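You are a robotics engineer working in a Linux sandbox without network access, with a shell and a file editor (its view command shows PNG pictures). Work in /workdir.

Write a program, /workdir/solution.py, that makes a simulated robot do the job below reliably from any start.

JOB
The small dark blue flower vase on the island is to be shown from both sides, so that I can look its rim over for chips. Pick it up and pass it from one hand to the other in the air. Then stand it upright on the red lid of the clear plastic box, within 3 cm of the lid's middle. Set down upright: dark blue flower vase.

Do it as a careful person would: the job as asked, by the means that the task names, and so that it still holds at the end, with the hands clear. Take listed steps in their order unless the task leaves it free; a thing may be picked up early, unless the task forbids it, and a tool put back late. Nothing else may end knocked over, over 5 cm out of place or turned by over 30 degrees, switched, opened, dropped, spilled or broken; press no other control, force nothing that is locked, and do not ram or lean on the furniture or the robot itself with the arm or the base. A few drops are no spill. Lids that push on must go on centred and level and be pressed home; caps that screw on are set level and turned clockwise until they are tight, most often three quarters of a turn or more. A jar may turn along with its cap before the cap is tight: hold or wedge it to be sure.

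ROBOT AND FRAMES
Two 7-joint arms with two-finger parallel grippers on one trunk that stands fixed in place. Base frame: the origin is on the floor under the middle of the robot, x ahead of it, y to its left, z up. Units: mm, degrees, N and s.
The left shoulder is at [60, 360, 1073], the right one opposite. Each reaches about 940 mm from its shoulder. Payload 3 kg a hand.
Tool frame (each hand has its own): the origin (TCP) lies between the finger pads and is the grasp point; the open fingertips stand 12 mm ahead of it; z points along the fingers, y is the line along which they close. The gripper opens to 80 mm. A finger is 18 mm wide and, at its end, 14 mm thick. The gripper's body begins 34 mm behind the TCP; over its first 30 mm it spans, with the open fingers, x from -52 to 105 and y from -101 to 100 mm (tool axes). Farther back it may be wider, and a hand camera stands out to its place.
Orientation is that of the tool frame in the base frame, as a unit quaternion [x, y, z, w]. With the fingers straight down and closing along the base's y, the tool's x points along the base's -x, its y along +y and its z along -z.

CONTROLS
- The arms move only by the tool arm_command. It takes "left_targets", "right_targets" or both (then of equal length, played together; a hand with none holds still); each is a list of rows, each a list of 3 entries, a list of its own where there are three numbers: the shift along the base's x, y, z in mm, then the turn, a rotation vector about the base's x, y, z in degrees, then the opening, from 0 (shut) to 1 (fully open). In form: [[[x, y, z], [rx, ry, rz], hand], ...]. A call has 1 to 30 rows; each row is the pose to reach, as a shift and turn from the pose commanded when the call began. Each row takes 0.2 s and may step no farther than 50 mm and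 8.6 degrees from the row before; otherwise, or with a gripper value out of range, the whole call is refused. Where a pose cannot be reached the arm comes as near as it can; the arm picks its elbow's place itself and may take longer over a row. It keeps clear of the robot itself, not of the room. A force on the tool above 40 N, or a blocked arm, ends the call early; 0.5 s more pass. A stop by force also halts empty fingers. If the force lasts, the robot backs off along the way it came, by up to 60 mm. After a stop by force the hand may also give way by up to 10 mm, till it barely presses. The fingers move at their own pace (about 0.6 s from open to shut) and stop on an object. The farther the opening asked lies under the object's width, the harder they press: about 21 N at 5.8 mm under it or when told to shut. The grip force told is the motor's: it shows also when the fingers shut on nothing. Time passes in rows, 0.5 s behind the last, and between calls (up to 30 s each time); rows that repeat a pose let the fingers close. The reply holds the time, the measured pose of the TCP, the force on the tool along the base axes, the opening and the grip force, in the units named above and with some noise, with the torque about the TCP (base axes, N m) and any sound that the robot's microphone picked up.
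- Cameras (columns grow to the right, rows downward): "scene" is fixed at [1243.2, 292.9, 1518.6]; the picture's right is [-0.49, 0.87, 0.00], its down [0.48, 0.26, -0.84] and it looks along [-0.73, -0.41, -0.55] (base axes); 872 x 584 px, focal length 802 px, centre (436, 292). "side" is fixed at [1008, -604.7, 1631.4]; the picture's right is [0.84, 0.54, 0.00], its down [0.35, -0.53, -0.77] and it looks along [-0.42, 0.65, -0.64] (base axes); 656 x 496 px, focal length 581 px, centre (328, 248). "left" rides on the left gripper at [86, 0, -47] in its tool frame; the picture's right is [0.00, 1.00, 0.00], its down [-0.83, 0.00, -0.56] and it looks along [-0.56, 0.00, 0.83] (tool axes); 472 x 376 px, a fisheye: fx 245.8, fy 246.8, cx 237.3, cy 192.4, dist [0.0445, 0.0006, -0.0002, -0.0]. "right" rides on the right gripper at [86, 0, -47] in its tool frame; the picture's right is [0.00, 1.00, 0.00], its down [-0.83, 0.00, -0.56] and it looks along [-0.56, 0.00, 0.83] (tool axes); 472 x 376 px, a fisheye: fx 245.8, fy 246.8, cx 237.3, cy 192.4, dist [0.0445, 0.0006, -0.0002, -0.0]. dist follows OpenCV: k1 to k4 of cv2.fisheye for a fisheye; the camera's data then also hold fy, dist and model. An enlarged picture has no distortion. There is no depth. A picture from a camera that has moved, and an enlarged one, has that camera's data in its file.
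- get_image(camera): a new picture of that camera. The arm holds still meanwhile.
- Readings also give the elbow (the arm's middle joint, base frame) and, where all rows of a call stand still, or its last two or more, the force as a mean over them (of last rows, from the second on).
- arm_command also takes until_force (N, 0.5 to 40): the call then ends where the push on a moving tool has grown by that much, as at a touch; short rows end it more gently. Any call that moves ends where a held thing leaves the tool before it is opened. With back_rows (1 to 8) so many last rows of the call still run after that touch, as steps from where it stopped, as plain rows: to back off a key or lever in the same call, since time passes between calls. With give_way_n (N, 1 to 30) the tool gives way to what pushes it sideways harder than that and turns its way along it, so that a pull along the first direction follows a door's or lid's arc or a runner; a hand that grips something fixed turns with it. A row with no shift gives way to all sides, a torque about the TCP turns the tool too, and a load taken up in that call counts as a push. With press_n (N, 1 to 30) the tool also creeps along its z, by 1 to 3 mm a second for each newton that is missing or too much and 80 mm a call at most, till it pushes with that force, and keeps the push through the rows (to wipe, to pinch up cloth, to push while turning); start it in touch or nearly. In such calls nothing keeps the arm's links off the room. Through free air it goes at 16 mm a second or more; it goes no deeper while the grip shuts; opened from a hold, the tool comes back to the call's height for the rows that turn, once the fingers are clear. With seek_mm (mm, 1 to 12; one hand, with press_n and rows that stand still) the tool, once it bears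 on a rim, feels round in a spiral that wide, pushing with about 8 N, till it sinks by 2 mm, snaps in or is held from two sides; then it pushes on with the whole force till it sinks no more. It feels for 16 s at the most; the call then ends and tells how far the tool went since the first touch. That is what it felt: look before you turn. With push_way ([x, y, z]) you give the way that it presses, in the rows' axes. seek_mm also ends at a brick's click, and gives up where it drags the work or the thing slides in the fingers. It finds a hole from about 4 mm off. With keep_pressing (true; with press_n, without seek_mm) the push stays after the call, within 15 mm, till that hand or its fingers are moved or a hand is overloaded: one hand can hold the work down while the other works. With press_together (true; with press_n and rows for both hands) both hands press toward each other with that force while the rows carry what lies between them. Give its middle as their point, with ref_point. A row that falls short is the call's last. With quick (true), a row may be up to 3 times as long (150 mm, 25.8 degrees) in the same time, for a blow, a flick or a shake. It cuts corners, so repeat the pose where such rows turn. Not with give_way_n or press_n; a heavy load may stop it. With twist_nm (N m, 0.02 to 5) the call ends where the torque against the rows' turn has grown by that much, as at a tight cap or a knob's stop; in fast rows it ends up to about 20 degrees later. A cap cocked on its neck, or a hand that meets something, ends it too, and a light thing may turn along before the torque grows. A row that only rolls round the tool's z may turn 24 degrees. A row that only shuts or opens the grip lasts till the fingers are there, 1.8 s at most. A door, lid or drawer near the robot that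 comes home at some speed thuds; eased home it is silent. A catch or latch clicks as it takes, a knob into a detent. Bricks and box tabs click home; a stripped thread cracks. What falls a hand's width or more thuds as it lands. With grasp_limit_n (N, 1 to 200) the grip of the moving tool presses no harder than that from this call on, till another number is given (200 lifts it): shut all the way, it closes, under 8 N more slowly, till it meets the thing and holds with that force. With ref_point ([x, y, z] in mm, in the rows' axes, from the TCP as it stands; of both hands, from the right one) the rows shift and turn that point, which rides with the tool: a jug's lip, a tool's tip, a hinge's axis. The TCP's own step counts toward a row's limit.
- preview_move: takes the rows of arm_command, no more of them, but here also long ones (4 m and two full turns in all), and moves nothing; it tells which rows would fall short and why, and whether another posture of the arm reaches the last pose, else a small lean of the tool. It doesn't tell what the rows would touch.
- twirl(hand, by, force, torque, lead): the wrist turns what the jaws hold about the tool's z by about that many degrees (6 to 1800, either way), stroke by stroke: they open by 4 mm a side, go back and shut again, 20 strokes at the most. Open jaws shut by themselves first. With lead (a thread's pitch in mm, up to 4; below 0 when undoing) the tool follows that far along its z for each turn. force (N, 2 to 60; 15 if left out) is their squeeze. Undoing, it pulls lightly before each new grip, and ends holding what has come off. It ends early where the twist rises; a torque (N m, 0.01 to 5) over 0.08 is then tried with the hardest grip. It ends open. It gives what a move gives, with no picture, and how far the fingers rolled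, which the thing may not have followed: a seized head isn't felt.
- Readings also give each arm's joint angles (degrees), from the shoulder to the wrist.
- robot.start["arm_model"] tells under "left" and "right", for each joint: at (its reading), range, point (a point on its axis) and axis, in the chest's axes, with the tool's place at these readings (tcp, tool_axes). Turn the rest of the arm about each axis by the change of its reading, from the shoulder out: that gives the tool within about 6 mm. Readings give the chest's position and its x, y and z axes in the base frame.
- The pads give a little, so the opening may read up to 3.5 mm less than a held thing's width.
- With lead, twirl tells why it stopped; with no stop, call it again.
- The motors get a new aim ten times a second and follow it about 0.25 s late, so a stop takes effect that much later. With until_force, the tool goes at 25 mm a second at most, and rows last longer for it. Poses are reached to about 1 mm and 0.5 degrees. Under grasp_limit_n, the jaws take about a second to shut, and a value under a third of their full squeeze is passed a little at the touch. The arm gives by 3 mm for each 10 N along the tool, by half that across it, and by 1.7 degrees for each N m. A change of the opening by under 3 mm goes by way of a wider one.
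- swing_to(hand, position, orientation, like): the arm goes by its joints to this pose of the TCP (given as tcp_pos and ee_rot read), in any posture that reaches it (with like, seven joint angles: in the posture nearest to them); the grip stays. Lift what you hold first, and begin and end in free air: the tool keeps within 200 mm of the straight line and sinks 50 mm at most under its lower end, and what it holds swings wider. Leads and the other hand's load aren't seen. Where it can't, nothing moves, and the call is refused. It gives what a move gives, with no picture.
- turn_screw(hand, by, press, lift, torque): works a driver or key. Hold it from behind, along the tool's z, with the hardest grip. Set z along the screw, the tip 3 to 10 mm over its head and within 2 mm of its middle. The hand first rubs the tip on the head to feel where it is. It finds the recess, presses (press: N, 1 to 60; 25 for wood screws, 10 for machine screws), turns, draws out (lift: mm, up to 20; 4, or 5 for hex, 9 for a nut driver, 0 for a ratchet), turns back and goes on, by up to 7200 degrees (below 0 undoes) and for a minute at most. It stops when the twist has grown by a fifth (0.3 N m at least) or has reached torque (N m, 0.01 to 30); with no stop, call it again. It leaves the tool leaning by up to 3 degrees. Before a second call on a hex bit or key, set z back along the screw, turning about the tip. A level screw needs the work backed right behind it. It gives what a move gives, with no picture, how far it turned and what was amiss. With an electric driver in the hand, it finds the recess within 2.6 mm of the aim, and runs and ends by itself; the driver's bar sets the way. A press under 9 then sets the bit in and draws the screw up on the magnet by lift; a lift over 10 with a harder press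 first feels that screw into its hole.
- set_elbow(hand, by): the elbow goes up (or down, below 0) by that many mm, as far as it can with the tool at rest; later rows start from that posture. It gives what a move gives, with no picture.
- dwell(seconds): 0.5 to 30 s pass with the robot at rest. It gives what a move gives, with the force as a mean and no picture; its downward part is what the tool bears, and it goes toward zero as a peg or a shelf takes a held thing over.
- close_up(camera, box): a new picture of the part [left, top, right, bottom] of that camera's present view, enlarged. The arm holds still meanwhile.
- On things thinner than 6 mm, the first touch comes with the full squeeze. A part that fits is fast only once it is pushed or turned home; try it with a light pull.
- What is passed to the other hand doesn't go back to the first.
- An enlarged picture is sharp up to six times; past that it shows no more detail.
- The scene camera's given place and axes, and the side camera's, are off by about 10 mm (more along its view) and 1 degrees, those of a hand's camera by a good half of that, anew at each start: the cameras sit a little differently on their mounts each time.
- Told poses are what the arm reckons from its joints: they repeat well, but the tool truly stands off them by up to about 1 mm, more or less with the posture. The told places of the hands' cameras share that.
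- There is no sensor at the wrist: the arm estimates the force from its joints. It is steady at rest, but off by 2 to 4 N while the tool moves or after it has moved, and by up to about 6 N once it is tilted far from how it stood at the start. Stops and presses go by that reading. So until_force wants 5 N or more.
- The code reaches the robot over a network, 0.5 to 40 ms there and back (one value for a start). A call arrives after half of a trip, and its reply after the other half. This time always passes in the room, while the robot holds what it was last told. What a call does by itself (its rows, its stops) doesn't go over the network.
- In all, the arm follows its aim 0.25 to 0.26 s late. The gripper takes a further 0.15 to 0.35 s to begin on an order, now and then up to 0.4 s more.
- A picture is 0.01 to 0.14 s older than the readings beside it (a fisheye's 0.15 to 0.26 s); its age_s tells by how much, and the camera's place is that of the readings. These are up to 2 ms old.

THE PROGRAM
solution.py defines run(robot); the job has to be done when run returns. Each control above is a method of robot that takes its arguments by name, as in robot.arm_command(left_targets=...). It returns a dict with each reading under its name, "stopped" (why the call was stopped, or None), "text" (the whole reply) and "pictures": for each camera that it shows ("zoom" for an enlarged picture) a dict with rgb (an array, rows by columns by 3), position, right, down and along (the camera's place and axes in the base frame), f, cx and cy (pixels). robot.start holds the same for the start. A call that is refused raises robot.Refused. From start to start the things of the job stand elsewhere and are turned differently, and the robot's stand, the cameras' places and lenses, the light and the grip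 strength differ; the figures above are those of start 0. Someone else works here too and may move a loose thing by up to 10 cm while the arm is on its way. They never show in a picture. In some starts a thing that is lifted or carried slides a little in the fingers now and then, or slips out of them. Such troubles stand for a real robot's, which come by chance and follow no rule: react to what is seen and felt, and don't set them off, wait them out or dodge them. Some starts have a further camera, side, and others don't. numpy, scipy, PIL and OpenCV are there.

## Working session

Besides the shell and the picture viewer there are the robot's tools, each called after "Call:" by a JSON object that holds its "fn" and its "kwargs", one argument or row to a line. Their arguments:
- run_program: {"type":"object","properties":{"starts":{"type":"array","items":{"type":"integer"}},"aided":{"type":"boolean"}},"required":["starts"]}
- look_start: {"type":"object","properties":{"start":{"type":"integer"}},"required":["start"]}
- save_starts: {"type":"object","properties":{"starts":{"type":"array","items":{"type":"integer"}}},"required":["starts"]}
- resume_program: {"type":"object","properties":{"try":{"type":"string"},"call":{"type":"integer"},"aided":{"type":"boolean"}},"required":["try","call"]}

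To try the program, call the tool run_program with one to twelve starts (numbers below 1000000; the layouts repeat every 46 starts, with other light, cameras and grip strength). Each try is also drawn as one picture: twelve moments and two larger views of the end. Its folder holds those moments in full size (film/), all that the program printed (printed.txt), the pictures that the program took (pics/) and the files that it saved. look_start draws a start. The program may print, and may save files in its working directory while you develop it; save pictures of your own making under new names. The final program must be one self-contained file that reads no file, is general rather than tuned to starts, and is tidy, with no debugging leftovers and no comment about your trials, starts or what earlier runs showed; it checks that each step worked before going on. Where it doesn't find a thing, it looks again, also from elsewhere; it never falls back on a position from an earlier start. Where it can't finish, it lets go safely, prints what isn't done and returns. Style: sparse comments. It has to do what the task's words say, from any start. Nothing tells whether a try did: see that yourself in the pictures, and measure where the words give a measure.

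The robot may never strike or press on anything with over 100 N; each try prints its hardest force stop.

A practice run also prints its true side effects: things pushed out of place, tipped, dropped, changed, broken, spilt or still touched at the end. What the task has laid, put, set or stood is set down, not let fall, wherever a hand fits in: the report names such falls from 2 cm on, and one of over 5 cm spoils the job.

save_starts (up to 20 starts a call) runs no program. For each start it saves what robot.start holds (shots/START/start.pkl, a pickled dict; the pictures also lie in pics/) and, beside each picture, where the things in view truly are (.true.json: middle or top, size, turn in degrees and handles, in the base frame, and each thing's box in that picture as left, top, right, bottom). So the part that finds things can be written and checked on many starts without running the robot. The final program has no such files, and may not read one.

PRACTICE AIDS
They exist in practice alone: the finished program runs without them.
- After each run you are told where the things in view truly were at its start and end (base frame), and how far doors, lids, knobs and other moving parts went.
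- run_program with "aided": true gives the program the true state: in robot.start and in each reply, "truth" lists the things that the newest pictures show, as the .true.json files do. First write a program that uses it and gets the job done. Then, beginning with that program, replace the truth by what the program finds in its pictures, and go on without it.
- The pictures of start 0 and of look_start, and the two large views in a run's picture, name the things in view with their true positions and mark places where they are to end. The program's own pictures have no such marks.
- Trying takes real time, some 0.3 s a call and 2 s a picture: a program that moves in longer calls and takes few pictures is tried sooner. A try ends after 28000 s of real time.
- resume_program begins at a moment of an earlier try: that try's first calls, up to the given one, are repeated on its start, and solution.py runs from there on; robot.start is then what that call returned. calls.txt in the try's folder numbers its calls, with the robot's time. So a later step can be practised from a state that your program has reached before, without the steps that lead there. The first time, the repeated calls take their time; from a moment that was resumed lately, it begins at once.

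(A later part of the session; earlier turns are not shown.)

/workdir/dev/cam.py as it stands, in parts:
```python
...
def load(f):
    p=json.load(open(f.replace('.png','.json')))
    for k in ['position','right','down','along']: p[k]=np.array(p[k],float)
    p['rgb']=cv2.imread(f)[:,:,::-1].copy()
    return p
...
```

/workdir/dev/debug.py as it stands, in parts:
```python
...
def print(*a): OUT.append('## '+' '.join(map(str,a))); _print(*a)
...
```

```bash
cd /workdir; cut -c1-260 runs/054_start203/out.txt | grep -v "^    search\|follow_lid\|^reaches\|^find_" | sed -n '20,140p'; python3 - <<'E'
import pickle
L=pickle.load(open('runs/054_start203/log.pkl','rb'))['log']
for name,c,pic,st in L:
    if c=='left': print(name,st['t'],st['left_joint angles'],st['left_tcp_pos'],st['left_elbow'])
E
```

```text
  t42.9 right 8 [791.9, 20.3, 1066.0] w 27.0 80.0 F [-0.8, 0.1, 2.7] elb 1254.0 T ([807.0, 87.0, 996.0], 1, -123.0) 
  t44.6 left 2 [807.9, 87.8, 1065.7] w 27.0 80.0 F [-1.0, 1.1, -2.6] elb 1222.9 T ([807.0, 87.0, 1029.0], 1, -123.0) 
sense_held 0.2s ('[808.4, 86.3, 1028.4] tilt 1 hd -90', 'h 94.9', 'T', ([807.0, 87.0, 1029.0], 1, -123.0))
  t49.4 right 7 [808.7, 86.8, 1042.1] w 27.0 80.0 F [-1.2, 1.0, 1.1] elb 1200.0 T ([807.0, 87.0, 1028.0], 1, -123.0) 
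## FUMBLE: left loses it just before the right shuts
  t51.5 left 3 [808.0, 87.6, 1064.1] w 36.0 80.0 F [-0.9, 0.9, -0.8] elb 1221.9 T ([785.0, 78.0, 976.0], 23, -120.0) 
  t53.2 left 3 [808.0, 87.6, 1064.1] w 0.0 80.0 F [-1.3, 1.0, -0.3] elb 1221.9 T ([785.0, 78.0, 976.0], 23, -120.0) 
  t55.2 right 3 [808.1, 86.1, 1042.2] w 0.0 0.0 F [-0.7, -0.2, 4.5] elb 1201.0 T ([785.0, 78.0, 976.0], 23, -120.0) 
## Looking again, as the vase isn't in the left hand.
  t57.1 left 7 [808.5, 157.6, 1173.9] w 0.0 0.0 F [-1.9, 1.0, -0.6] elb 1253.9 T ([785.0, 78.0, 976.0], 23, -120.0) 
  t59.1 left 3 [807.9, 157.2, 1174.2] w 79.5 0.0 F [-2.0, 0.0, -1.2] elb 1255.0 T ([785.0, 78.0, 976.0], 23, -120.0) 
  t61.2 right 8 [792.0, 18.2, 1170.4] w 79.5 0.0 F [-0.3, -0.5, 3.5] elb 1284.8 T ([807.0, 87.0, 972.0], 0, -121.0) 
  t63.1 right 3 [791.6, 18.4, 1169.9] w 79.5 80.0 F [-0.8, -0.6, 4.0] elb 1283.8 T ([807.0, 87.0, 972.0], 0, -121.0) 
  t67.9 right 21 [658.5, -143.8, 1224.6] w 79.5 80.0 F [-0.8, 0.4, -0.5] elb 1355.9 T ([807.0, 87.0, 972.0], 0, -121.0) 
  t72.1 left 18 [658.7, 315.6, 1224.9] w 79.5 80.0 F [0.6, 0.8, -0.9] elb 1375.0 T ([807.0, 87.0, 972.0], 0, -121.0) 
survey 3.0s (('[805.9, 85.6, 972.2] tilt 0 hd -1', 'T', ([807.0, 87.0, 972.0], 0, -121.0)), [873.4, -152.3, 982.6], ([875.0, -150.0, 973.0], 0, -90.0))
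plan 0.0s ('left', '[805.9, 85.6, 972.2] tilt 0 hd -60', 'grasp', [0.99, 0.0, -0.14], [0.0, 0.0, 64.0], Meeting(spot=array([808.        ,  88.        , 914.52008042]), headings={'left': -90, 'right': 76}), 6)
  t81.0 right 21 [762.4, -95.9, 1207.1] w 79.5 80.0 F [-0.7, 0.2, 4.1] elb 1334.0 T ([807.0, 87.0, 972.0], 0, -121.0) 
  t85.8 left 21 [741.6, 197.8, 1155.4] w 79.5 80.0 F [-1.6, 0.9, 0.6] elb 1363.0 T ([807.0, 87.0, 972.0], 0, -121.0) 
track 0.4s ('[809.5, 88.0, 972.2] tilt 0 hd -60', 'T', ([807.0, 87.0, 972.0], 0, -121.0))
  t89.6 left 4 [765.2, 164.4, 1090.1] w 79.5 80.0 F [-1.1, 2.9, 1.7] elb 1335.9 T ([807.0, 87.0, 972.0], 0, -121.0) 
track 0.3s ('[809.2, 88.1, 972.2] tilt 0 hd -60', 'T', ([807.0, 87.0, 972.0], 0, -121.0))
  t92.3 left 4 [774.2, 149.3, 1028.5] w 79.5 80.0 F [1.4, 1.7, -0.1] elb 1310.9 T ([807.0, 87.0, 972.0], 0, -121.0) 
track 0.3s ('[809.0, 87.8, 972.2] tilt 0 hd -60', 'T', ([807.0, 87.0, 972.0], 0, -121.0))
  t94.8 left 3 [790.6, 119.9, 1014.9] w 79.5 80.0 F [0.0, 2.4, 0.7] elb 1292.0 T ([807.0, 87.0, 972.0], 0, -121.0) 
track 0.3s ('[807.9, 88.9, 972.2] tilt 0 hd -60', 'T', ([807.0, 87.0, 972.0], 0, -121.0))
  t98.1 left 4 [808.1, 88.3, 1008.1] w 79.5 80.0 F [-0.8, 2.6, 0.5] elb 1273.1 T ([807.0, 87.0, 972.0], 0, -121.0) 
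  t100.1 left 3 [808.3, 88.6, 1008.5] w 27.0 80.0 F [-0.1, 1.3, -0.2] elb 1272.1 T ([808.0, 88.0, 972.0], 1, -121.0) 
  t101.6 left 5 [806.8, 87.5, 1033.2] w 27.0 80.0 F [-0.8, 2.1, -1.9] elb 1251.0 T ([806.0, 87.0, 997.0], 1, -139.0) 
  t102.5 left 2 [808.2, 87.3, 1033.8] w 27.0 80.0 F [-0.3, 1.1, -1.9] elb 1210.1 T ([808.0, 87.0, 998.0], 1, -151.0) 
  t104.7 right 8 [790.6, 19.7, 1067.2] w 27.0 80.0 F [-1.5, -0.4, 3.9] elb 1256.0 T ([808.0, 87.0, 998.0], 1, -151.0) 
  t105.6 left 2 [808.4, 87.4, 1064.6] w 0.0 80.0 F [-0.7, 1.2, -2.0] elb 1222.9 T ([836.0, 84.0, 977.0], 25, -136.0) 
## Looking again, as the vase isn't in the left hand.
  t106.6 left 7 [808.8, 101.4, 1068.2] w 0.0 80.0 F [-0.6, 1.0, -1.6] elb 1226.0 T ([912.0, 79.0, 939.0], 100, -84.0) stopped in row 3 (left hand): the held thing left the tool; the commanded pose i
  t108.5 left 3 [808.3, 99.4, 1068.4] w 80.0 80.0 F [-0.7, 1.5, -1.1] elb 1224.9 T ([912.0, 79.0, 939.0], 100, -84.0) 
  t110.5 right 7 [774.2, -48.0, 1170.7] w 80.0 80.0 F [-0.3, -0.2, 3.5] elb 1314.1 T ([912.0, 79.0, 939.0], 100, -84.0) 
  t114.6 left 18 [658.6, 317.5, 1224.2] w 80.0 80.0 F [-0.2, 1.7, -0.8] elb 1375.0 T ([912.0, 79.0, 939.0], 100, -84.0) 
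  t119.4 right 21 [658.6, -142.8, 1224.4] w 80.0 80.0 F [-1.4, -0.5, 0.3] elb 1356.3 T ([912.0, 79.0, 939.0], 100, -84.0) 
survey 3.8s (('[911.1, 76.5, 939.9] tilt 100 hd -4', 'T', ([912.0, 79.0, 939.0], 100, -84.0)), [873.6, -152.0, 982.6], ([875.0, -150.0, 973.0], 0, -90.0))
  t126.2 right 7 [584.3, -371.4, 1224.2] w 80.0 80.0 F [-1.3, 0.9, 0.3] elb 1395.9 T ([912.0, 79.0, 939.0], 100, -84.0) 
  t128.0 left 6 [583.8, 528.0, 1224.4] w 80.0 80.0 F [2.2, -1.0, -1.4] elb 1391.9 T ([912.0, 79.0, 939.0], 100, -84.0) 
plan 0.4s ('left', '[911.1, 76.5, 939.9] tilt 100 hd -4', 'grasp', [0.75, -0.16, 0.64], [-6.0, 1.0, -5.0], None, 21)
  t135.3 left 27 [817.0, 105.8, 1131.2] w 80.0 80.0 F [0.3, 2.3, 1.8] elb 1309.1 T ([912.0, 79.0, 939.0], 100, -84.0) 
track 0.5s ('[914.8, 81.0, 939.9] tilt 100 hd -4', 'T', ([912.0, 79.0, 939.0], 100, -84.0))
  t139.5 left 5 [840.3, 101.4, 1028.6] w 80.0 80.0 F [-0.8, 1.4, -0.2] elb 1268.9 T ([912.0, 79.0, 939.0], 100, -84.0) 
track 0.1s ('[913.2, 80.4, 939.9] tilt 100 hd -3', 'T', ([912.0, 79.0, 939.0], 100, -84.0))
  t141.4 left 1 [847.2, 96.9, 1011.6] w 80.0 80.0 F [1.3, 2.0, 0.0] elb 1254.9 T ([912.0, 79.0, 939.0], 100, -84.0) 
track 0.1s ('[912.9, 80.5, 939.9] tilt 100 hd -3', 'T', ([912.0, 79.0, 939.0], 100, -84.0))
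  t143.8 left 3 [863.2, 91.1, 984.0] w 80.0 80.0 F [0.3, 2.5, -0.3] elb 1228.0 T ([912.0, 79.0, 939.0], 100, -84.0) 
track 0.1s ('[912.7, 80.1, 939.9] tilt 100 hd -3', 'T', ([912.0, 79.0, 939.0], 100, -84.0))
  t147.1 left 4 [882.1, 82.9, 951.9] w 80.0 80.0 F [2.1, 2.7, 1.6] elb 1188.0 T ([912.0, 79.0, 939.0], 100, -84.0) 
  t149.1 left 3 [882.0, 83.0, 951.1] w 58.9 80.0 F [1.5, 2.4, 1.7] elb 1187.0 T ([912.0, 80.0, 939.0], 100, -84.0) 
  t150.6 left 5 [840.9, 97.5, 975.7] w 58.9 80.0 F [0.7, 1.1, -4.4] elb 1249.1 T ([871.0, 94.0, 963.0], 100, -85.0) 
  t152.0 left 4 [787.7, 122.1, 976.2] w 58.9 80.0 F [1.5, 0.8, -2.3] elb 1296.0 T ([818.0, 118.0, 964.0], 100, -85.0) 
  t153.6 left 5 [788.1, 119.4, 976.3] w 58.9 80.0 F [0.3, 2.3, -0.5] elb 1290.2 T ([817.0, 130.0, 964.0], 100, -57.0) 
  t154.9 left 4 [788.1, 117.1, 975.3] w 58.9 80.0 F [-0.1, 1.5, -2.4] elb 1263.9 T ([808.0, 140.0, 963.0], 100, -29.0) 
  t156.5 left 5 [789.8, 116.4, 975.9] w 58.9 80.0 F [-0.8, 0.1, -0.8] elb 1218.0 T ([797.0, 146.0, 963.0], 100, -1.0) 
  t157.2 left 1 [790.8, 115.4, 977.6] w 58.9 80.0 F [-0.1, 0.0, -1.1] elb 1199.1 T ([795.0, 146.0, 965.0], 100, 5.0) 
  t158.5 left 4 [790.6, 116.6, 956.2] w 58.9 80.0 F [-0.7, -0.1, 0.2] elb 1193.0 T ([794.0, 147.0, 944.0], 100, 5.0) 
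  t160.7 left 3 [790.5, 116.7, 955.2] w 58.9 80.0 F [-0.4, 0.0, -0.2] elb 1192.9 T ([794.0, 147.0, 943.0], 100, 5.0) 
  t161.8 left 3 [790.6, 116.6, 953.8] w 58.9 80.0 F [-0.7, 0.3, 0.1] elb 1192.0 T ([794.0, 147.0, 941.0], 100, 5.0) 
  t163.0 left 3 [791.0, 116.6, 952.0] w 58.9 80.0 F [-0.2, 0.6, 0.0] elb 1192.0 T ([795.0, 147.0, 939.0], 100, 5.0) 
  t164.1 left 3 [790.8, 116.5, 951.2] w 58.9 80.0 F [-0.7, 0.5, 1.5] elb 1191.2 T ([795.0, 147.0, 939.0], 100, 5.0) 
  t165.2 left 3 [790.8, 116.5, 951.2] w 58.9 80.0 F [-1.4, 1.3, 4.9] elb 1191.2 T ([795.0, 147.0, 939.0], 100, 5.0) 
set_down 0.0s ('[794.3, 146.3, 966.1] tilt 100 hd 86', 'T', ([795.0, 147.0, 939.0], 100, 5.0))
  t166.8 left 3 [790.8, 116.5, 951.1] w 62.1 80.0 F [-0.8, 0.5, 1.0] elb 1190.9 T ([793.0, 147.0, 939.0], 100, 6.0) 
  t167.9 left 3 [790.7, 116.5, 951.2] w 65.0 80.0 F [-1.0, 0.6, 1.2] elb 1190.9 T ([792.0, 147.0, 938.0], 100, 7.0) 
  t169.1 left 3 [790.7, 116.5, 951.2] w 69.0 80.0 F [-0.6, 0.8, 1.2] elb 1190.9 T ([792.0, 147.0, 938.0], 100, 7.0) 
  t170.4 left 3 [790.7, 116.5, 951.2] w 74.2 80.0 F [-0.4, 0.7, 1.0] elb 1190.9 T ([792.0, 147.0, 938.0], 100, 7.0) 
  t171.7 left 3 [790.7, 116.5, 951.2] w 80.0 80.0 F [-0.6, 0.7, 1.1] elb 1190.9 T ([792.0, 147.0, 938.0], 100, 7.0) 
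  t174.1 left 12 [778.1, 86.4, 1108.6] w 80.0 80.0 F [2.2, 1.2, -0.8] elb 1170.0 T ([792.0, 147.0, 938.0], 100, 7.0) 
  t177.8 left 15 [642.4, 349.6, 1223.9] w 80.0 80.0 F [0.7, -0.7, -0.3] elb 1380.8 T ([792.0, 147.0, 938.0], 100, 7.0) 
  t179.8 right 7 [642.1, -109.9, 1224.2] w 80.0 80.0 F [-0.3, 0.4, -0.9] elb 1358.0 T ([792.0, 147.0, 938.0], 100, 7.0) 
survey 3.2s (('[789.9, 145.0, 939.7] tilt 100 hd 85', 'T', ([792.0, 147.0, 938.0], 100, 7.0)), [872.4, -152.1, 982.7], ([875.0, -150.0, 973.0], 0, -90.0))
  t186.0 right 7 [487.5, -332.1, 1224.8] w 80.0 80.0 F [0.2, 0.3, -0.5] elb 1395.0 T ([792.0, 147.0, 938.0], 100, 7.0) 
  t188.0 left 7 [487.9, 567.8, 1224.1] w 80.0 80.0 F [0.4, 1.4, 0.0] elb 1368.1 T ([792.0, 147.0, 938.0], 100, 7.0) 
plan 0.1s ('left', '[789.9, 145.0, 939.7] tilt 100 hd 85', 'grasp', [0.99, 0.0, -0.14], [-4.0, 0.0, 68.0], None, 23)
  t191.7 left 15 [796.0, 225.9, 1130.5] w 80.0 80.0 F [0.9, 2.0, -0.2] elb 1223.0 T ([792.0, 147.0, 938.0], 100, 7.0) 
track 0.8s ('[790.7, 151.2, 939.7] tilt 100 hd 85', 'T', ([792.0, 147.0, 938.0], 100, 7.0))
  t196.2 left 5 [796.6, 218.3, 1022.6] w 80.0 80.0 F [2.3, 2.1, -1.1] elb 1205.0 T ([792.0, 147.0, 938.0], 100, 7.0) 
track 0.2s ('[791.3, 151.0, 939.7] tilt 100 hd 85', 'T', ([792.0, 147.0, 938.0], 100, 7.0))
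  t198.4 left 2 [797.7, 213.0, 1002.9] w 80.0 80.0 F [0.5, 0.2, -1.0] elb 1198.0 T ([792.0, 147.0, 938.0], 100, 7.0) 
track 0.2s ('[790.9, 150.6, 939.7] tilt 100 hd 84', 'T', ([792.0, 147.0, 938.0], 100, 7.0))
  t200.8 left 3 [795.1, 202.9, 972.8] w 80.0 80.0 F [2.0, 1.8, -1.0] elb 1190.0 T ([792.0, 147.0, 938.0], 100, 7.0) 
track 0.2s ('[790.8, 150.0, 939.7] tilt 100 hd 85', 'T', ([792.0, 147.0, 938.0], 100, 7.0))
  t204.1 left 4 [794.8, 189.9, 936.2] w 80.0 80.0 F [0.7, 1.6, 0.6] elb 1174.9 T ([792.0, 147.0, 938.0], 100, 7.0) 
  t205.9 left 3 [794.9, 190.0, 936.3] w 28.1 80.0 F [0.3, 1.5, 0.6] elb 1174.9 T ([791.0, 147.0, 938.0], 100, 7.0) 
  t207.4 left 5 [807.4, 185.1, 968.4] w 28.1 80.0 F [1.0, 1.6, -4.0] elb 1197.0 T ([801.0, 145.0, 950.0], 76, -35.0) 
  t208.7 left 4 [823.6, 177.6, 986.5] w 28.1 80.0 F [-1.8, 1.3, -2.5] elb 1216.9 T ([814.0, 143.0, 960.0], 62, -88.0) 
  t210.1 left 4 [827.9, 163.6, 1010.2] w 27.8 80.0 F [1.6, 2.4, -1.6] elb 1235.1 T ([823.0, 139.0, 975.0], 42, -124.0) 
  t211.6 left 5 [820.7, 146.7, 1031.8] w 27.8 80.0 F [0.4, 4.5, -0.6] elb 1234.2 T ([824.0, 128.0, 992.0], 26, -146.0) 
  t212.9 left 4 [805.7, 131.9, 1039.9] w 27.8 80.0 F [0.2, 1.7, -0.8] elb 1181.1 T ([818.0, 117.0, 1001.0], 17, -162.0) 
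  t214.3 left 4 [789.0, 122.7, 1037.3] w 27.8 80.0 F [1.7, 2.2, -1.1] elb 1086.9 T ([809.0, 109.0, 1001.0], 22, -176.0) 
sense_held 0.3s ('[802.9, 111.4, 1009.3] tilt 21 hd -39', 'h 89.7', 'T', ([809.0, 109.0, 1000.0], 22, -176.0))
  t217.0 left 4 [801.3, 114.2, 1037.8] w 27.8 80.0 F [1.0, 2.8, -1.6] elb 1207.9 T ([813.0, 108.0, 996.0], 6, -178.0) 
  t218.9 left 1 [805.2, 106.5, 1038.2] w 27.8 80.0 F [-1.2, 2.7, -2.2] elb 1125.0 T ([813.0, 102.0, 995.0], 2, -178.0) 
  t221.0 left 6 [805.3, 106.4, 1015.4] w 27.8 80.0 F [0.0, 3.1, 0.7] elb 1116.1 T ([813.0, 102.0, 972.0], 2, -179.0) stopped in row 6 (left hand): the force on the tool changed by as much as was as
  t223.1 left 3 [805.3, 106.4, 1015.4] w 27.8 80.0 F [0.5, 2.6, 3.9] elb 1117.0 T ([813.0, 102.0, 972.0], 2, -179.0) 
  t224.3 left 3 [805.2, 106.7, 1015.3] w 27.8 80.0 F [1.0, 2.5, 7.2] elb 1116.0 T ([813.0, 102.0, 972.0], 2, -178.0) 
  t225.4 left 3 [805.1, 107.1, 1014.8] w 27.8 80.0 F [1.3, 2.5, 8.8] elb 1116.0 T ([813.0, 103.0, 972.0], 2, -178.0) 
  t226.5 left 3 [804.7, 107.2, 1014.3] w 27.5 80.0 F [2.1, 2.5, 11.5] elb 1115.9 T ([813.0, 103.0, 972.0], 2, -178.0) 
  t227.7 left 3 [805.5, 107.2, 1013.3] w 27.5 80.0 F [1.1, 4.0, 11.7] elb 1114.8 T ([813.0, 103.0, 972.0], 1, -178.0) 
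  t228.8 left 3 [805.1, 107.1, 1011.7] w 27.3 80.0 F [1.4, 4.0, 11.3] elb 1114.8 T ([813.0, 103.0, 972.0], 1, -178.0) 
  t229.9 left 3 [805.5, 107.2, 1009.6] w 27.0 80.0 F [0.7, 3.8, 11.0] elb 1114.2 T ([813.0, 103.0, 972.0], 1, -178.0) 
  t231.1 left 3 [805.2, 107.3, 1008.6] w 26.7 80.0 F [0.9, 4.1, 11.3] elb 1113.0 T ([813.0, 103.0, 972.0], 1, -178.0) 
  t232.2 left 3 [805.4, 107.7, 1008.1] w 26.7 80.0 F [2.1, 3.8, 12.5] elb 1113.0 T ([813.0, 103.0, 972.0], 1, -178.0) 
set_down 0.0s ('[810.5, 102.7, 1006.0] tilt 0 hd -38', 'T', ([813.0, 103.0, 972.0], 1, -178.0))
  t234.7 left 3 [805.3, 107.8, 1008.1] w 29.6 80.0 F [-0.5, 2.3, 1.0] elb 1113.0 T ([814.0, 103.0, 972.0], 0, -178.0) 
  t235.8 left 3 [805.3, 107.7, 1008.1] w 33.6 80.0 F [-0.5, 2.4, 0.8] elb 1113.0 T ([814.0, 103.0, 972.0], 0, -178.0) 
  t237.0 left 3 [805.3, 107.7, 1008.1] w 36.5 80.0 F [-0.6, 2.5, 0.9] elb 1113.0 T ([814.0, 103.0, 972.0], 0, -178.0) 
  t238.3 left 3 [805.3, 107.7, 1008.1] w 41.5 80.0 F [-0.7, 2.5, 1.0] elb 1113.0 T ([814.0, 103.0, 972.0], 0, -178.0) 
  t240.0 left 3 [805.3, 107.7, 1008.1] w 79.5 80.0 F [-0.5, 2.5, 0.8] elb 1113.0 T ([814.0, 103.0, 972.0], 0, -178.0) 
  t242.6 left 10 [757.1, 145.2, 1191.6] w 79.5 80.0 F [0.9, 1.3, -1.5] elb 1203.9 T ([814.0, 103.0, 972.0], 0, -178.0) 
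  t244.8 left 24 [703.5, 139.7, 1197.4] w 79.5 80.0 F [0.2, 2.0, -0.8] elb 1067.0 T ([814.0, 103.0, 972.0], 0, -178.0) 
## Going on from here, as the left hand fell short.
  t247.5 right 7 [660.5, -128.2, 1225.5] w 79.5 80.0 F [-1.9, -0.1, -1.0] elb 1351.2 T ([814.0, 103.0, 972.0], 0, -178.0) 
survey 3.1s (('[814.7, 103.7, 971.9] tilt 0 hd 0', 'T', ([814.0, 103.0, 972.0], 0, -178.0)), [874.9, -150.9, 982.4], ([875.0, -150.0, 973.0], 0, -90.0))
plan 0.4s ('left', '[814.7, 103.7, 971.9] tilt 0 hd -51', 'grasp', [0.99, 0.0, -0.14], [0.0, 0.0, 67.0], None, 5)
  t255.9 left 9 [733.1, 203.2, 1158.9] w 79.5 80.0 F [-1.6, -0.2, 0.2] elb 1072.2 T ([814.0, 103.0, 972.0], 0, -178.0) 
track 0.1s ('[815.3, 104.1, 971.9] tilt 0 hd -51', 'T', ([814.0, 103.0, 972.0], 0, -178.0))
  t258.5 left 4 [759.2, 172.8, 1093.0] w 79.5 80.0 F [-1.1, 2.7, 1.8] elb 1079.1 T ([814.0, 103.0, 972.0], 0, -178.0) 
calibrate 1.1 [6.2, -11.3, 5.1, 105.2, 1.0, 86.1, 11.1] [544.8, 257.1, 1248.4] [78.1, 351.0, 1399.1]
calibrate 3.1 [2.7, -13.1, 0.0, 107.1, 0.0, 86.0, 2.7] [545.1, 337.1, 1248.0] [69.1, 359.9, 1399.0]
track 24.1 [0.4, 29.1, 3.0, 85.9, 97.4, 53.6, 64.5] [843.5, 206.8, 1156.4] [286.1, 353.9, 1309.0]
track 25.5 [0.4, 29.1, 3.0, 85.9, 97.4, 53.6, 64.5] [843.5, 206.8, 1156.4] [286.1, 353.9, 1309.0]
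track 28.0 [2.3, 38.6, 4.4, 79.3, 99.3, 50.8, 60.8] [869.0, 174.9, 1090.6] [321.1, 343.0, 1269.0]
track 30.6 [2.6, 45.8, 6.0, 75.6, 102.2, 50.2, 55.8] [879.0, 158.5, 1028.3] [343.0, 339.1, 1234.1]
track 32.9 [5.0, 51.7, 6.2, 67.7, 101.5, 47.8, 57.7] [896.4, 131.5, 1014.0] [357.2, 324.9, 1204.9]
sense_held 45.6 [3.9, 48.1, 3.8, 67.7, 83.2, 79.7, 65.3] [807.9, 87.8, 1065.8] [349.2, 334.9, 1222.9]
survey 73.1 [10.6, 7.7, -6.9, 86.1, 0.9, 86.3, 3.7] [658.5, 315.2, 1225.1] [182.9, 347.0, 1375.0]
track 86.8 [6.5, 12.6, -3.8, 109.2, 101.8, 58.6, 57.4] [741.8, 197.6, 1155.8] [208.9, 349.1, 1363.0]
track 88.1 [6.5, 12.6, -3.8, 109.2, 101.8, 58.6, 57.4] [741.8, 197.6, 1155.9] [208.9, 349.1, 1363.0]
track 90.7 [7.7, 21.6, -1.9, 105.1, 106.8, 57.2, 51.1] [765.1, 164.8, 1090.2] [251.9, 337.0, 1336.9]
track 93.3 [9.8, 28.6, -2.9, 102.7, 110.6, 57.8, 46.0] [774.1, 149.1, 1028.5] [281.0, 326.0, 1310.9]
track 95.8 [11.2, 33.2, -1.6, 97.5, 112.6, 55.7, 45.3] [790.5, 120.2, 1014.8] [297.9, 315.1, 1292.0]
survey 120.4 [16.0, 7.7, -13.1, 86.4, 1.9, 86.1, 2.9] [658.4, 317.5, 1224.7] [183.1, 343.9, 1374.9]
track 136.4 [13.0, 29.0, 6.8, 80.6, -2.0, 38.7, -159.6] [816.8, 105.6, 1131.7] [277.0, 299.9, 1310.1]
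track 137.8 [13.0, 29.0, 6.8, 80.6, -2.0, 38.7, -159.6] [816.8, 105.6, 1131.7] [277.0, 299.9, 1310.1]
track 140.6 [14.4, 38.5, 4.9, 80.3, -1.3, 29.4, -160.5] [840.1, 101.5, 1028.1] [310.9, 287.9, 1268.9]
track 142.5 [15.1, 41.5, 4.4, 77.6, -2.0, 29.5, -159.4] [847.2, 96.6, 1011.1] [319.9, 283.0, 1254.9]
track 144.8 [15.7, 47.0, 3.9, 72.4, -2.8, 28.7, -158.4] [863.0, 91.3, 983.6] [334.9, 277.1, 1228.0]
survey 180.9 [55.4, 7.0, -58.2, 91.1, 6.0, 85.1, -3.1] [642.0, 348.8, 1224.5] [164.1, 331.9, 1380.8]
track 192.7 [157.0, -56.0, -113.3, 49.4, -33.1, 91.0, -71.9] [796.9, 225.4, 1130.7] [348.1, 400.1, 1222.9]
track 194.4 [157.0, -56.0, -113.3, 49.4, -33.1, 91.0, -71.9] [796.9, 225.4, 1130.7] [348.1, 400.1, 1222.9]
track 197.2 [150.8, -59.2, -114.9, 65.5, -34.5, 77.3, -71.5] [796.7, 218.3, 1022.4] [349.1, 436.0, 1205.0]
track 199.5 [151.0, -60.4, -115.3, 66.7, -35.4, 75.3, -71.0] [797.6, 212.8, 1003.1] [351.9, 436.0, 1198.0]
track 201.8 [150.7, -61.8, -116.0, 70.0, -36.9, 71.2, -69.6] [795.3, 203.1, 973.2] [354.0, 440.0, 1190.0]
sense_held 215.3 [136.3, -85.6, -97.0, 87.2, -164.3, 4.4, -100.5] [788.9, 122.2, 1036.9] [345.0, 519.1, 1086.9]
survey 248.6 [133.7, -98.5, -59.6, 103.3, -86.4, 72.0, -208.5] [703.5, 140.0, 1197.4] [331.0, 541.0, 1067.1]
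track 257.0 [117.1, -91.3, -85.8, 112.4, -83.4, 12.6, -186.4] [733.1, 203.3, 1158.8] [277.2, 603.9, 1072.2]
track 259.5 [124.3, -87.2, -96.4, 106.4, -81.0, 0.6, -187.9] [759.1, 173.1, 1093.3] [306.0, 575.0, 1079.1]
track 262.2 [128.7, -89.7, -102.0, 102.5, -80.3, -3.7, -192.1] [770.9, 157.8, 1031.6] [321.0, 556.1, 1057.0]
survey 269.1 [120.9, -98.6, -75.5, 112.2, -75.3, 32.9, -208.3] [713.7, 169.7, 1180.3] [291.0, 590.1, 1046.0]
track 276.4 [116.7, -86.2, -88.3, 113.1, -76.3, 8.5, -189.9] [733.2, 203.9, 1159.1] [275.0, 605.0, 1095.9]
track 279.0 [124.3, -87.4, -96.1, 106.3, -81.5, 1.3, -187.8] [759.3, 173.3, 1093.2] [305.9, 574.8, 1078.9]
track 281.7 [129.0, -89.5, -102.3, 102.4, -79.9, -4.3, -192.2] [771.1, 157.2, 1030.9] [320.9, 555.0, 1058.1]
survey 289.4 [120.6, -98.7, -75.7, 112.4, -74.6, 32.2, -208.8] [713.4, 171.3, 1180.3] [290.1, 590.9, 1045.9]
track 296.3 [116.8, -84.7, -89.1, 112.9, -76.7, 7.0, -188.5] [733.9, 203.8, 1159.0] [275.1, 604.0, 1104.0]
track 298.8 [124.2, -86.8, -96.4, 106.6, -80.8, 1.0, -187.9] [758.4, 172.7, 1092.8] [304.9, 575.0, 1082.0]
track 301.4 [128.8, -89.8, -101.9, 102.5, -79.5, -3.7, -192.6] [771.3, 157.3, 1031.7] [320.9, 556.0, 1057.0]
survey 308.3 [121.3, -98.6, -76.1, 111.7, -75.4, 31.3, -208.4] [717.7, 168.7, 1178.6] [292.1, 588.0, 1045.0]
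track 316.4 [116.7, -85.1, -89.1, 113.1, -76.0, 7.0, -189.4] [733.5, 204.0, 1158.5] [275.1, 603.9, 1100.9]
track 318.9 [124.1, -87.2, -96.1, 106.8, -79.9, 1.4, -189.4] [758.4, 172.7, 1093.6] [304.9, 576.1, 1080.2]
track 321.5 [128.8, -90.0, -102.0, 102.4, -80.4, -3.9, -191.8] [771.0, 157.8, 1030.6] [321.0, 556.1, 1055.9]
survey 328.4 [121.3, -98.7, -75.6, 111.6, -74.6, 32.5, -209.0] [717.0, 169.6, 1180.1] [292.0, 588.1, 1045.0]
track 336.8 [116.7, -84.7, -89.1, 113.1, -76.6, 7.0, -188.2] [732.9, 203.7, 1159.0] [274.9, 603.9, 1103.1]
track 339.4 [124.2, -86.9, -96.2, 106.6, -80.5, 1.3, -188.1] [758.5, 172.7, 1093.8] [306.0, 575.0, 1081.1]
track 342.0 [128.8, -90.1, -101.9, 102.6, -78.7, -3.9, -194.3] [771.5, 157.6, 1030.2] [321.0, 556.1, 1055.0]
survey 347.5 [129.3, -98.6, -92.9, 103.3, -77.9, 12.2, -208.9] [763.6, 125.1, 1039.2] [321.0, 549.0, 1021.0]
track 355.5 [116.8, -83.0, -90.2, 113.0, -75.9, 4.9, -187.7] [733.7, 203.6, 1159.2] [274.9, 603.1, 1111.0]
track 358.8 [124.1, -86.7, -96.5, 107.0, -78.7, 0.7, -190.0] [758.7, 174.3, 1093.5] [305.0, 576.1, 1082.0]
track 361.5 [128.6, -91.4, -101.0, 102.4, -80.7, -2.7, -192.9] [771.0, 156.6, 1031.4] [320.1, 556.0, 1050.1]
survey 368.4 [120.8, -98.5, -75.1, 112.2, -74.7, 34.0, -209.0] [712.1, 169.6, 1181.0] [290.1, 589.9, 1047.0]
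```

```bash
cd /workdir; cat dev/drop.py dev/cfg.py dev/summ.py dev/kin.py; python3 - <<'E'
import pickle
s=pickle.load(open('shots/0/start.pkl','rb'))
for h in ('left','right'):
    m=s['arm_model'][h]; print(h,m['range'],m['at']); print(m['point'],m['axis'])
E
```

```text
# ---- development only: let the vase fall once, to practise the recovery
import os
_command=Arms.command
DROP={'n':0,'done':False,'rs':None}
def command(self,hand,poses,**o):
    if DROP['rs'] is None:
        rs=DROP['rs']=np.random.RandomState(int(abs(self.robot.start['left_tcp_pos'][0])*10+SEED))
        DROP['hand']=HANDS[rs.rand()<P_RIGHT]; DROP['at']=rs.randint(0,5) if DROP['hand']=='right' else rs.randint(0,2)
    rs=DROP['rs']
    if not DROP['done'] and hand==DROP['hand'] and self.holds(hand) and sys._getframe(2).f_code.co_name=='carry':
        DROP['n']+=1
        if DROP['n']>DROP['at']:
            DROP['done']=True
            _command(self,hand,poses[:rs.randint(1,len(poses)+1)],**o)
            if self.holds(hand):
                t=self.tool(hand); v=JOB[0].held(hand)
                if TILT:
                    g=Pose(t.p+max(0,JOB[0].counter.height+45-lowest(v))*UP,turn(yaw(rs.rand()*360)[:,0]*np.radians(TILT))@t.R)
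                    _command(self,hand,path(t,[g],20))
                print('DROP',hand,DROP['at'],'height',round(lowest(v)-JOB[0].counter.height))
                self.opening[hand]=0.6; _command(self,hand,[self.tool(hand)]*3)
                _command(self,hand,[self.tool(hand).moved(15*UP)]*3)
                self.opening[hand]=0; _command(self,hand,[self.tool(hand)]*3)
            return 'the held thing left the tool'
    return _command(self,hand,poses,**o)
Arms.command=command
MODE='same'; STEPS=(3.2,6.5,10,13.5,17,60)
import pickle,json,glob,os,numpy as np
for s in sorted(int(x) for x in os.listdir('shots')):
    d=pickle.load(open(f'shots/{s}/start.pkl','rb'))
    T={}
    seen={}
    for c in d['pictures']:
        for t in json.load(open(f'shots/{s}/pics/000_{c}.true.json'))['things']:
            T[t['name']]=t; seen.setdefault(t['name'],[]).append(c[:2])
    print(s,list(d['pictures']),'L',d['left_tcp_pos'],'R',d['right_tcp_pos'],'chest',d['chest position'], 'scene',d['pictures']['scene']['position'])
    for n,t in T.items():
        print('    ',n,t['centre'],t.get('size'),t.get('yaw'),t.get('foot_top_z'),seen[n])
import pickle,numpy as np
from scipy.spatial.transform import Rotation as Rot
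def rod(a,t):
    K=np.array([[0,-a[2],a[1]],[a[2],0,-a[0]],[-a[1],a[0],0]])
    return np.eye(3)+np.sin(t)*K+(1-np.cos(t))*K@K
class Arm:
    def __init__(s,start,hand):
        m=start['arm_model'][hand]
        C=np.array(start['chest axes']).T; o=np.array(start['chest position'])
        s.at=np.array(m['at']); s.rng=np.array(m['range'])
        s.pt=np.array(m['point'])@C.T+o; s.ax=np.array(m['axis'])@C.T
        s.ax/=np.linalg.norm(s.ax,axis=1)[:,None]
        s.tcp=C@m['tcp']+o; s.R=C@np.array(m['tool_axes']).T
    def fk(s,q):
        R=np.eye(3); t=np.zeros(3); P=[];A=[]
        for i in range(7):
            P.append(R@s.pt[i]+t); A.append(R@s.ax[i])
            Q=rod(s.ax[i],np.radians(q[i]-s.at[i]))
            t=t+R@(s.pt[i]-Q@s.pt[i]); R=R@Q
        return R@s.tcp+t,R@s.R,np.array(P),np.array(A)
    def ik(s,p,R,q,n=60,pull=None):
        q=np.array(q,float)
        for i in range(n):
            p0,R0,P,A=s.fk(q)
            e=np.r_[(p-p0)/300,Rot.from_matrix(R@R0.T).as_rotvec()]
            J=np.vstack([np.cross(A,p0-P).T/300,A.T])
            Ji=J.T@np.linalg.inv(J@J.T+1e-3*np.eye(6))
            d=Ji@e
            if i<n-12:
                u=(q-s.rng.mean(1))/(np.ptp(s.rng,axis=1)/2)
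                d+=(np.eye(7)-Ji@J)@(-0.3*u**5)
            d*=min(1,0.3/np.abs(d).max())
            q=np.clip(q+np.degrees(d),s.rng[:,0]+2,s.rng[:,1]-2)
        return q,np.linalg.norm(e)*300
def tool(az,t,up):
    a,t=np.radians([az,t])
    z=np.array([np.cos(a)*np.cos(t),np.sin(a)*np.cos(t),-np.sin(t)])
    y=np.array([-np.sin(a),np.cos(a),0])*(-1 if up else 1)
    return np.stack([np.cross(y,z),y,z],1)
if __name__=='__main__':
    st=pickle.load(open('shots/0/start.pkl','rb'))
    L,Rr=Arm(st,'left'),Arm(st,'right')
    rs=np.random.RandomState(0)
    def best(arm,p,R):
        out=[]
        for k in range(10):
            q0=arm.at+rs.randn(7)*[20,15,20,15,70,30,70]*(k>0); q0=np.clip(q0,arm.rng[:,0],arm.rng[:,1])
            q,e=arm.ik(np.array(p,float),R,q0)
            if e<1:
                P=arm.fk(q)[2]
                if P[3][2]>1100: out.append((np.minimum(q-arm.rng[:,0],arm.rng[:,1]-q).min(),q,P))
        if not out: return 'none'
        m,q,P=max(out,key=lambda x:x[0])
        return f'm{m:.0f} {np.round(q).astype(int)} elbow {P[3].round()} wrist {P[4].round()}'
    for p in [(717,50),(810,300),(921,150)]:
        for az in [0,-20,-40,-60,-80]:
            print('pick',p,az,best(L,[*p,1014],tool(az,32,False)))
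    for x in [680,750,820]:
      for y in [0,100]:
        print('hoL',x,y,best(L,[x,y,1090],tool(-82,32,False)))
        print('hoR',x,y,best(Rr,[x,y,1055],tool(82,5,True)))
    for p in [(677,-200),(770,-272),(770,53),(881,-100)]:
        for az in [0,20,40,60,80]:
            print('place',p,az,best(Rr,[*p,1050],tool(az,5,True)))
left [[-164.0, 164.0], [-99.0, 99.0], [-164.0, 164.0], [6.0, 174.0], [-164.0, 164.0], [-33.0, 179.0], [-209.0, 119.0]] [15.45, -18.99, 9.17, 107.55, 3.0, 91.19, 24.15]
[[60.0, 360.0, 0.0], [60.0, 360.0, 0.0], [-39.1, 387.4, 298.8], [31.6, 354.2, 325.3], [378.5, 193.7, 415.8], [378.5, 193.7, 415.8], [458.7, 157.6, 308.8]] [[0.0, 0.0, -1.0], [0.2664, 0.9639, 0.0], [0.3137, -0.0867, -0.9455], [0.4082, 0.9114, 0.0518], [-0.912, 0.4096, -0.0212], [0.4098, 0.9122, -0.0005], [-0.0001, 0.0006, 1.0]]
right [[-164.0, 164.0], [-99.0, 99.0], [-164.0, 164.0], [6.0, 174.0], [-164.0, 164.0], [-33.0, 179.0], [-209.0, 119.0]] [3.11, -4.74, -0.6, 103.32, -0.04, 81.39, 2.52]
[[60.0, -360.0, 0.0], [60.0, -360.0, 0.0], [33.9, -361.4, 314.9], [116.0, -357.8, 321.7], [507.7, -340.6, 346.1], [507.7, -340.6, 346.1], [595.7, -336.7, 239.1]] [[0.0, 0.0, 1.0], [-0.0543, 0.9985, 0.0], [-0.0826, -0.0045, 0.9966], [-0.0439, 0.999, 0.0009], [0.9879, 0.0436, -0.1491], [-0.044, 0.999, 0.0002], [0.0006, 0.0002, -1.0]]
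```

```bash
cd /workdir; cat -n dev/p1.py | sed -n 1,140p
```

```text
     1	"""Pass the dark blue vase from the left hand to the right and stand it on the red lid."""
     2	from collections import namedtuple
     3	from contextlib import suppress
     4	from itertools import chain, islice, product
     5	
     6	import cv2
     7	import numpy as np
     8	from scipy.optimize import least_squares
     9	from scipy.spatial.transform import Rotation
    10	
    11	ORIGIN, UP = np.zeros(3), np.array([0.0, 0.0, 1.0])
    12	HANDS = ("left", "right")
    13	SIDE = {"left": 1, "right": -1}
    14	
    15	PROFILE = [(0, 22), (30, 30), (85, 12.5), (115, 14.5)]  # vase: height, radius
    16	BELLY, NECK, RIM = 30, 97, 115                          # heights on the vase
    17	BORE = 12.5
    18	LYING = 100                                             # tilt of a vase on its side
    19	LID_HALF = np.array([82, 49])
    20	LID_TOP, LID_SEAT = 68, 64.5                            # above the counter
    21	THING_HEIGHT = 90                                       # allowed for other things on the counter
    22	VASE_DOUBT = (30, 30, 1, 0.3, 0.3, 40)
    23	HELD_DOUBT = (3, 3, 10, 3, 3, 0.1)
    24	LID_DOUBT = (30, 30, 1.5, 0.1, 0.1, 40)
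    25	
    26	
    27	# ---------------------------------------------------------------- geometry
    28	
    29	def unit(v):
    30	    return v / np.linalg.norm(v, axis=-1, keepdims=True)
    31	
    32	
    33	def turn(vector):
    34	    return Rotation.from_rotvec(vector).as_matrix()
    35	
    36	
    37	def yaw(degrees):
    38	    return turn(UP * np.radians(degrees))
    39	
    40	
    41	def pitch(degrees):
    42	    return turn([0, np.radians(degrees), 0])
    43	
    44	
    45	def lying(heading):
    46	    return yaw(heading) @ pitch(LYING)
    47	
    48	
    49	def span(a, b):
    50	    return np.linalg.norm((a - b)[..., :2], axis=-1)
    51	
    52	
    53	class Pose(namedtuple("Pose", "p R")):
    54	    def __call__(self, points):
    55	        return points @ self.R.T + self.p
    56	
    57	    def __mul__(self, other):
    58	        return Pose(self(other.p), self.R @ other.R)
    59	
    60	    def local(self, points):
    61	        return (points - self.p) @ self.R
    62	
    63	    def inverse(self):
    64	        return Pose(-self.p @ self.R, self.R.T)
    65	
    66	    def moved(self, shift):
    67	        return Pose(self.p + shift, self.R)
    68	
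    69	    @property
    70	    def z(self):
    71	        return self.R[:, 2]
    72	
    73	    @property
    74	    def tilt(self):
    75	        return np.degrees(np.arccos(np.clip(self.R[2, 2], -1, 1)))
    76	
    77	
    78	def heading_of(pose):
    79	    """The yaw of a frame that was pitched and then yawed."""
    80	    return np.degrees(np.arctan2(-pose.R[0, 1], pose.R[1, 1]))
    81	
    82	
    83	def hand_boxes(width):
    84	    """The hand as boxes in its tool frame: fingertips, links, body, plug, wrist, camera."""
    85	    w = width / 2
    86	    fingers = [[(-9, s * a, z0), (9, s * b, z1)]
    87	               for a, b, z0, z1 in ((w, w + 15, -8, 11), (w + 4, w + 27, -36, -8)) for s in (1, -1)]
    88	    rest = [[(-28, -101, -100), (28, 101, -34)], [(-52, -17, -80), (-20, 17, -34)],
    89	            [(-46, -46, -230), (46, 46, -100)], [(20, -20, -75), (105, 20, -34)]]
    90	    return np.sort(np.array(fingers + rest, float), axis=1)
    91	
    92	
    93	def ring(radius, z, count=40):
    94	    a = np.arange(count) * 2 * np.pi / count
    95	    return np.stack([radius * np.cos(a), radius * np.sin(a), np.full(count, z)], 1)
    96	
    97	
    98	def rounded(half, corner, z):
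    99	    arc = ring(corner, z, 32)
   100	    return arc + np.sign(np.round(arc, 6) + 1e-9) * [*(half - corner), 0]
   101	
   102	
   103	def corners(*ranges):
   104	    return np.array(list(product(*ranges)), float)
   105	
   106	
   107	def plan_grid(middle, half, cell):
   108	    x, y = np.meshgrid(*[np.arange(-h, h, cell) for h in half], indexing="ij")
   109	    return middle + np.stack([x, y, 0 * x], -1)
   110	
   111	
   112	# ------------------------------------------------------------------ vision
   113	
   114	# Convex parts about the origin, a loop that shows inside the outline, and
   115	# a picture tone in which the thing is darker than what is behind it.
   116	Shape = namedtuple("Shape", "parts loop tone")
   117	
   118	RINGS = [ring(r, z - BELLY) for z, r in PROFILE]
   119	VASE = Shape([np.vstack(RINGS[:3]), np.vstack(RINGS[2:])], ring(BORE, RIM - BELLY), "warm")
   120	LID = Shape([np.vstack([rounded(LID_HALF, 27, z) for z in (-17, 0)])]
   121	            + [corners((s * 82, s * 84), (-25, 25), (-25, -8)) for s in (1, -1)], None, "pale")
   122	
   123	
   124	def pads(width):
   125	    a = np.linspace(0, np.pi, 9)
   126	    side = np.vstack([np.stack([9 * np.cos(a), 2.8 + 9 * np.sin(a)], 1), [[-9, -6.4], [9, -6.4]]])
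   127	    return Shape([np.vstack([np.insert(side, 1, s * (width / 2 + t), 1) for t in (0.3, 10.2)])
   128	                  for s in (1, -1)], None, "bright")
   129	
   130	
   131	class View:
   132	    """A hand camera's picture, with where both hands were when it was taken."""
   133	
   134	    def __init__(self, picture, hand, tools, widths):
   135	        self.picture, self.tool, self.width = picture, tools[hand], widths[hand]
   136	        self.covers = [(tools[h], hand_boxes(widths[h])[:-1 if h == hand else None]) for h in HANDS]
   137	        self.rgb = picture["rgb"].astype(np.float32)
   138	        red, green, blue = cv2.split(self.rgb)
   139	        warmth = np.log((red + 8) / (blue + 8))
   140	        self.tones = {"bright": np.log(self.rgb.max(-1) + 8),
```

```bash
cd /workdir; cat dev/virt2.py; cat dev/holds.py | head -40; ls runs | grep -c .; grep -l "fell short" runs/*/printed.txt | head -30; grep -l "blocked" runs/*/printed.txt | head -30
```

```text
# ---- development only: plan for imagined standing vases, without moving
def do(self):
    self.survey(self.calibrate()); v0=self.vase; c=self.counter; arms=self.arms
    print('shoulder',arms.shoulder['left'].round(),'vase',v0.p.round(),'d',span(v0.p,arms.shoulder['left']).round())
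    plan=self.plan()
    arms.travel("right", self.taking(plan.meeting)[0])
    arms.travel('left', self.approach(plan.vase, plan.grasp)[0])
    for r in (60,80,100):
        row=[]
        for a in range(-180,180,20):
            self.vase=Pose(v0.p+r*yaw(a)[:,0],v0.R)
            n=len(OUT)
            try:
                p=self.plan(); res=p.hand[0]+('P' if p.meeting else 'b')
            except Stuck: res='NONE'
            del OUT[n:]
            row.append(f"{a}:{int(span(self.vase.p,arms.shoulder['left']))}:{res}")
        print(r,' '.join(row))
Job.do=do
import glob,re,ast,sys,numpy as np
pat=re.compile(r't([\d.]+) (\w+) (\d+) (\[.*?\]) w ([\d.]+) ([\d.]+) F (\[.*?\]) elb [\d.]+ T (\(.*?\)|None)(.*)')
files=sorted(sum([glob.glob(f'runs/{p}*/out.txt') for p in sys.argv[1:]],[]))
for f in files:
    out=[]; last={'left':None,'right':None}; pos={}
    for l in open(f):
        if l.startswith('## DROP'): out.append('DROP'); break
        m=pat.search(l)
        if not m: continue
        h=m.group(2); p=np.array(ast.literal_eval(m.group(4))); w=float(m.group(5 if h=='left' else 6)); T=ast.literal_eval(m.group(8))
        if T is None: continue
        hh=p[2]-T[0][2]+57.5
        d=p-pos.get(h,p); pos[h]=p
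        if last[h] is None:
            if 15<w<45 and np.linalg.norm(d)<3 and T[1]<10 and not (out and out[-1]==f'{h[0]}open'): last[h]=[hh,w,0]; out.append(f'| {h[0].upper()} h{hh:.0f} w{w:.1f}')
        else:
            last[h][2]+=np.linalg.norm(d)
            if w<15: out.append(f'OUT(after {last[h][2]:.0f}, dz {d[2]:.0f}, tilt {T[1]})'); last[h]=None
            elif w>last[h][1]+2.5: last[h]=None; out.append(f'{h[0]}open')
            elif abs(hh-last[h][0])>2.2 or abs(w-last[h][1])>.7: out.append(f'->h{hh:.0f} w{w:.1f} (after {last[h][2]:.0f}, dz {d[2]:.0f})'); last[h][:2]=hh,w
        if w>70 and out and f'{h[0]}open' in out: out.remove(f'{h[0]}open')
    print(f[5:-8].ljust(14),' '.join(o for o in out if 'open' not in o))
222
runs/011_start1/printed.txt
runs/012_start15/printed.txt
runs/012_start2/printed.txt
runs/030_start153/printed.txt
runs/054_start203/printed.txt
runs/054_start215/printed.txt
runs/054_start203/printed.txt
runs/054_start215/printed.txt
```

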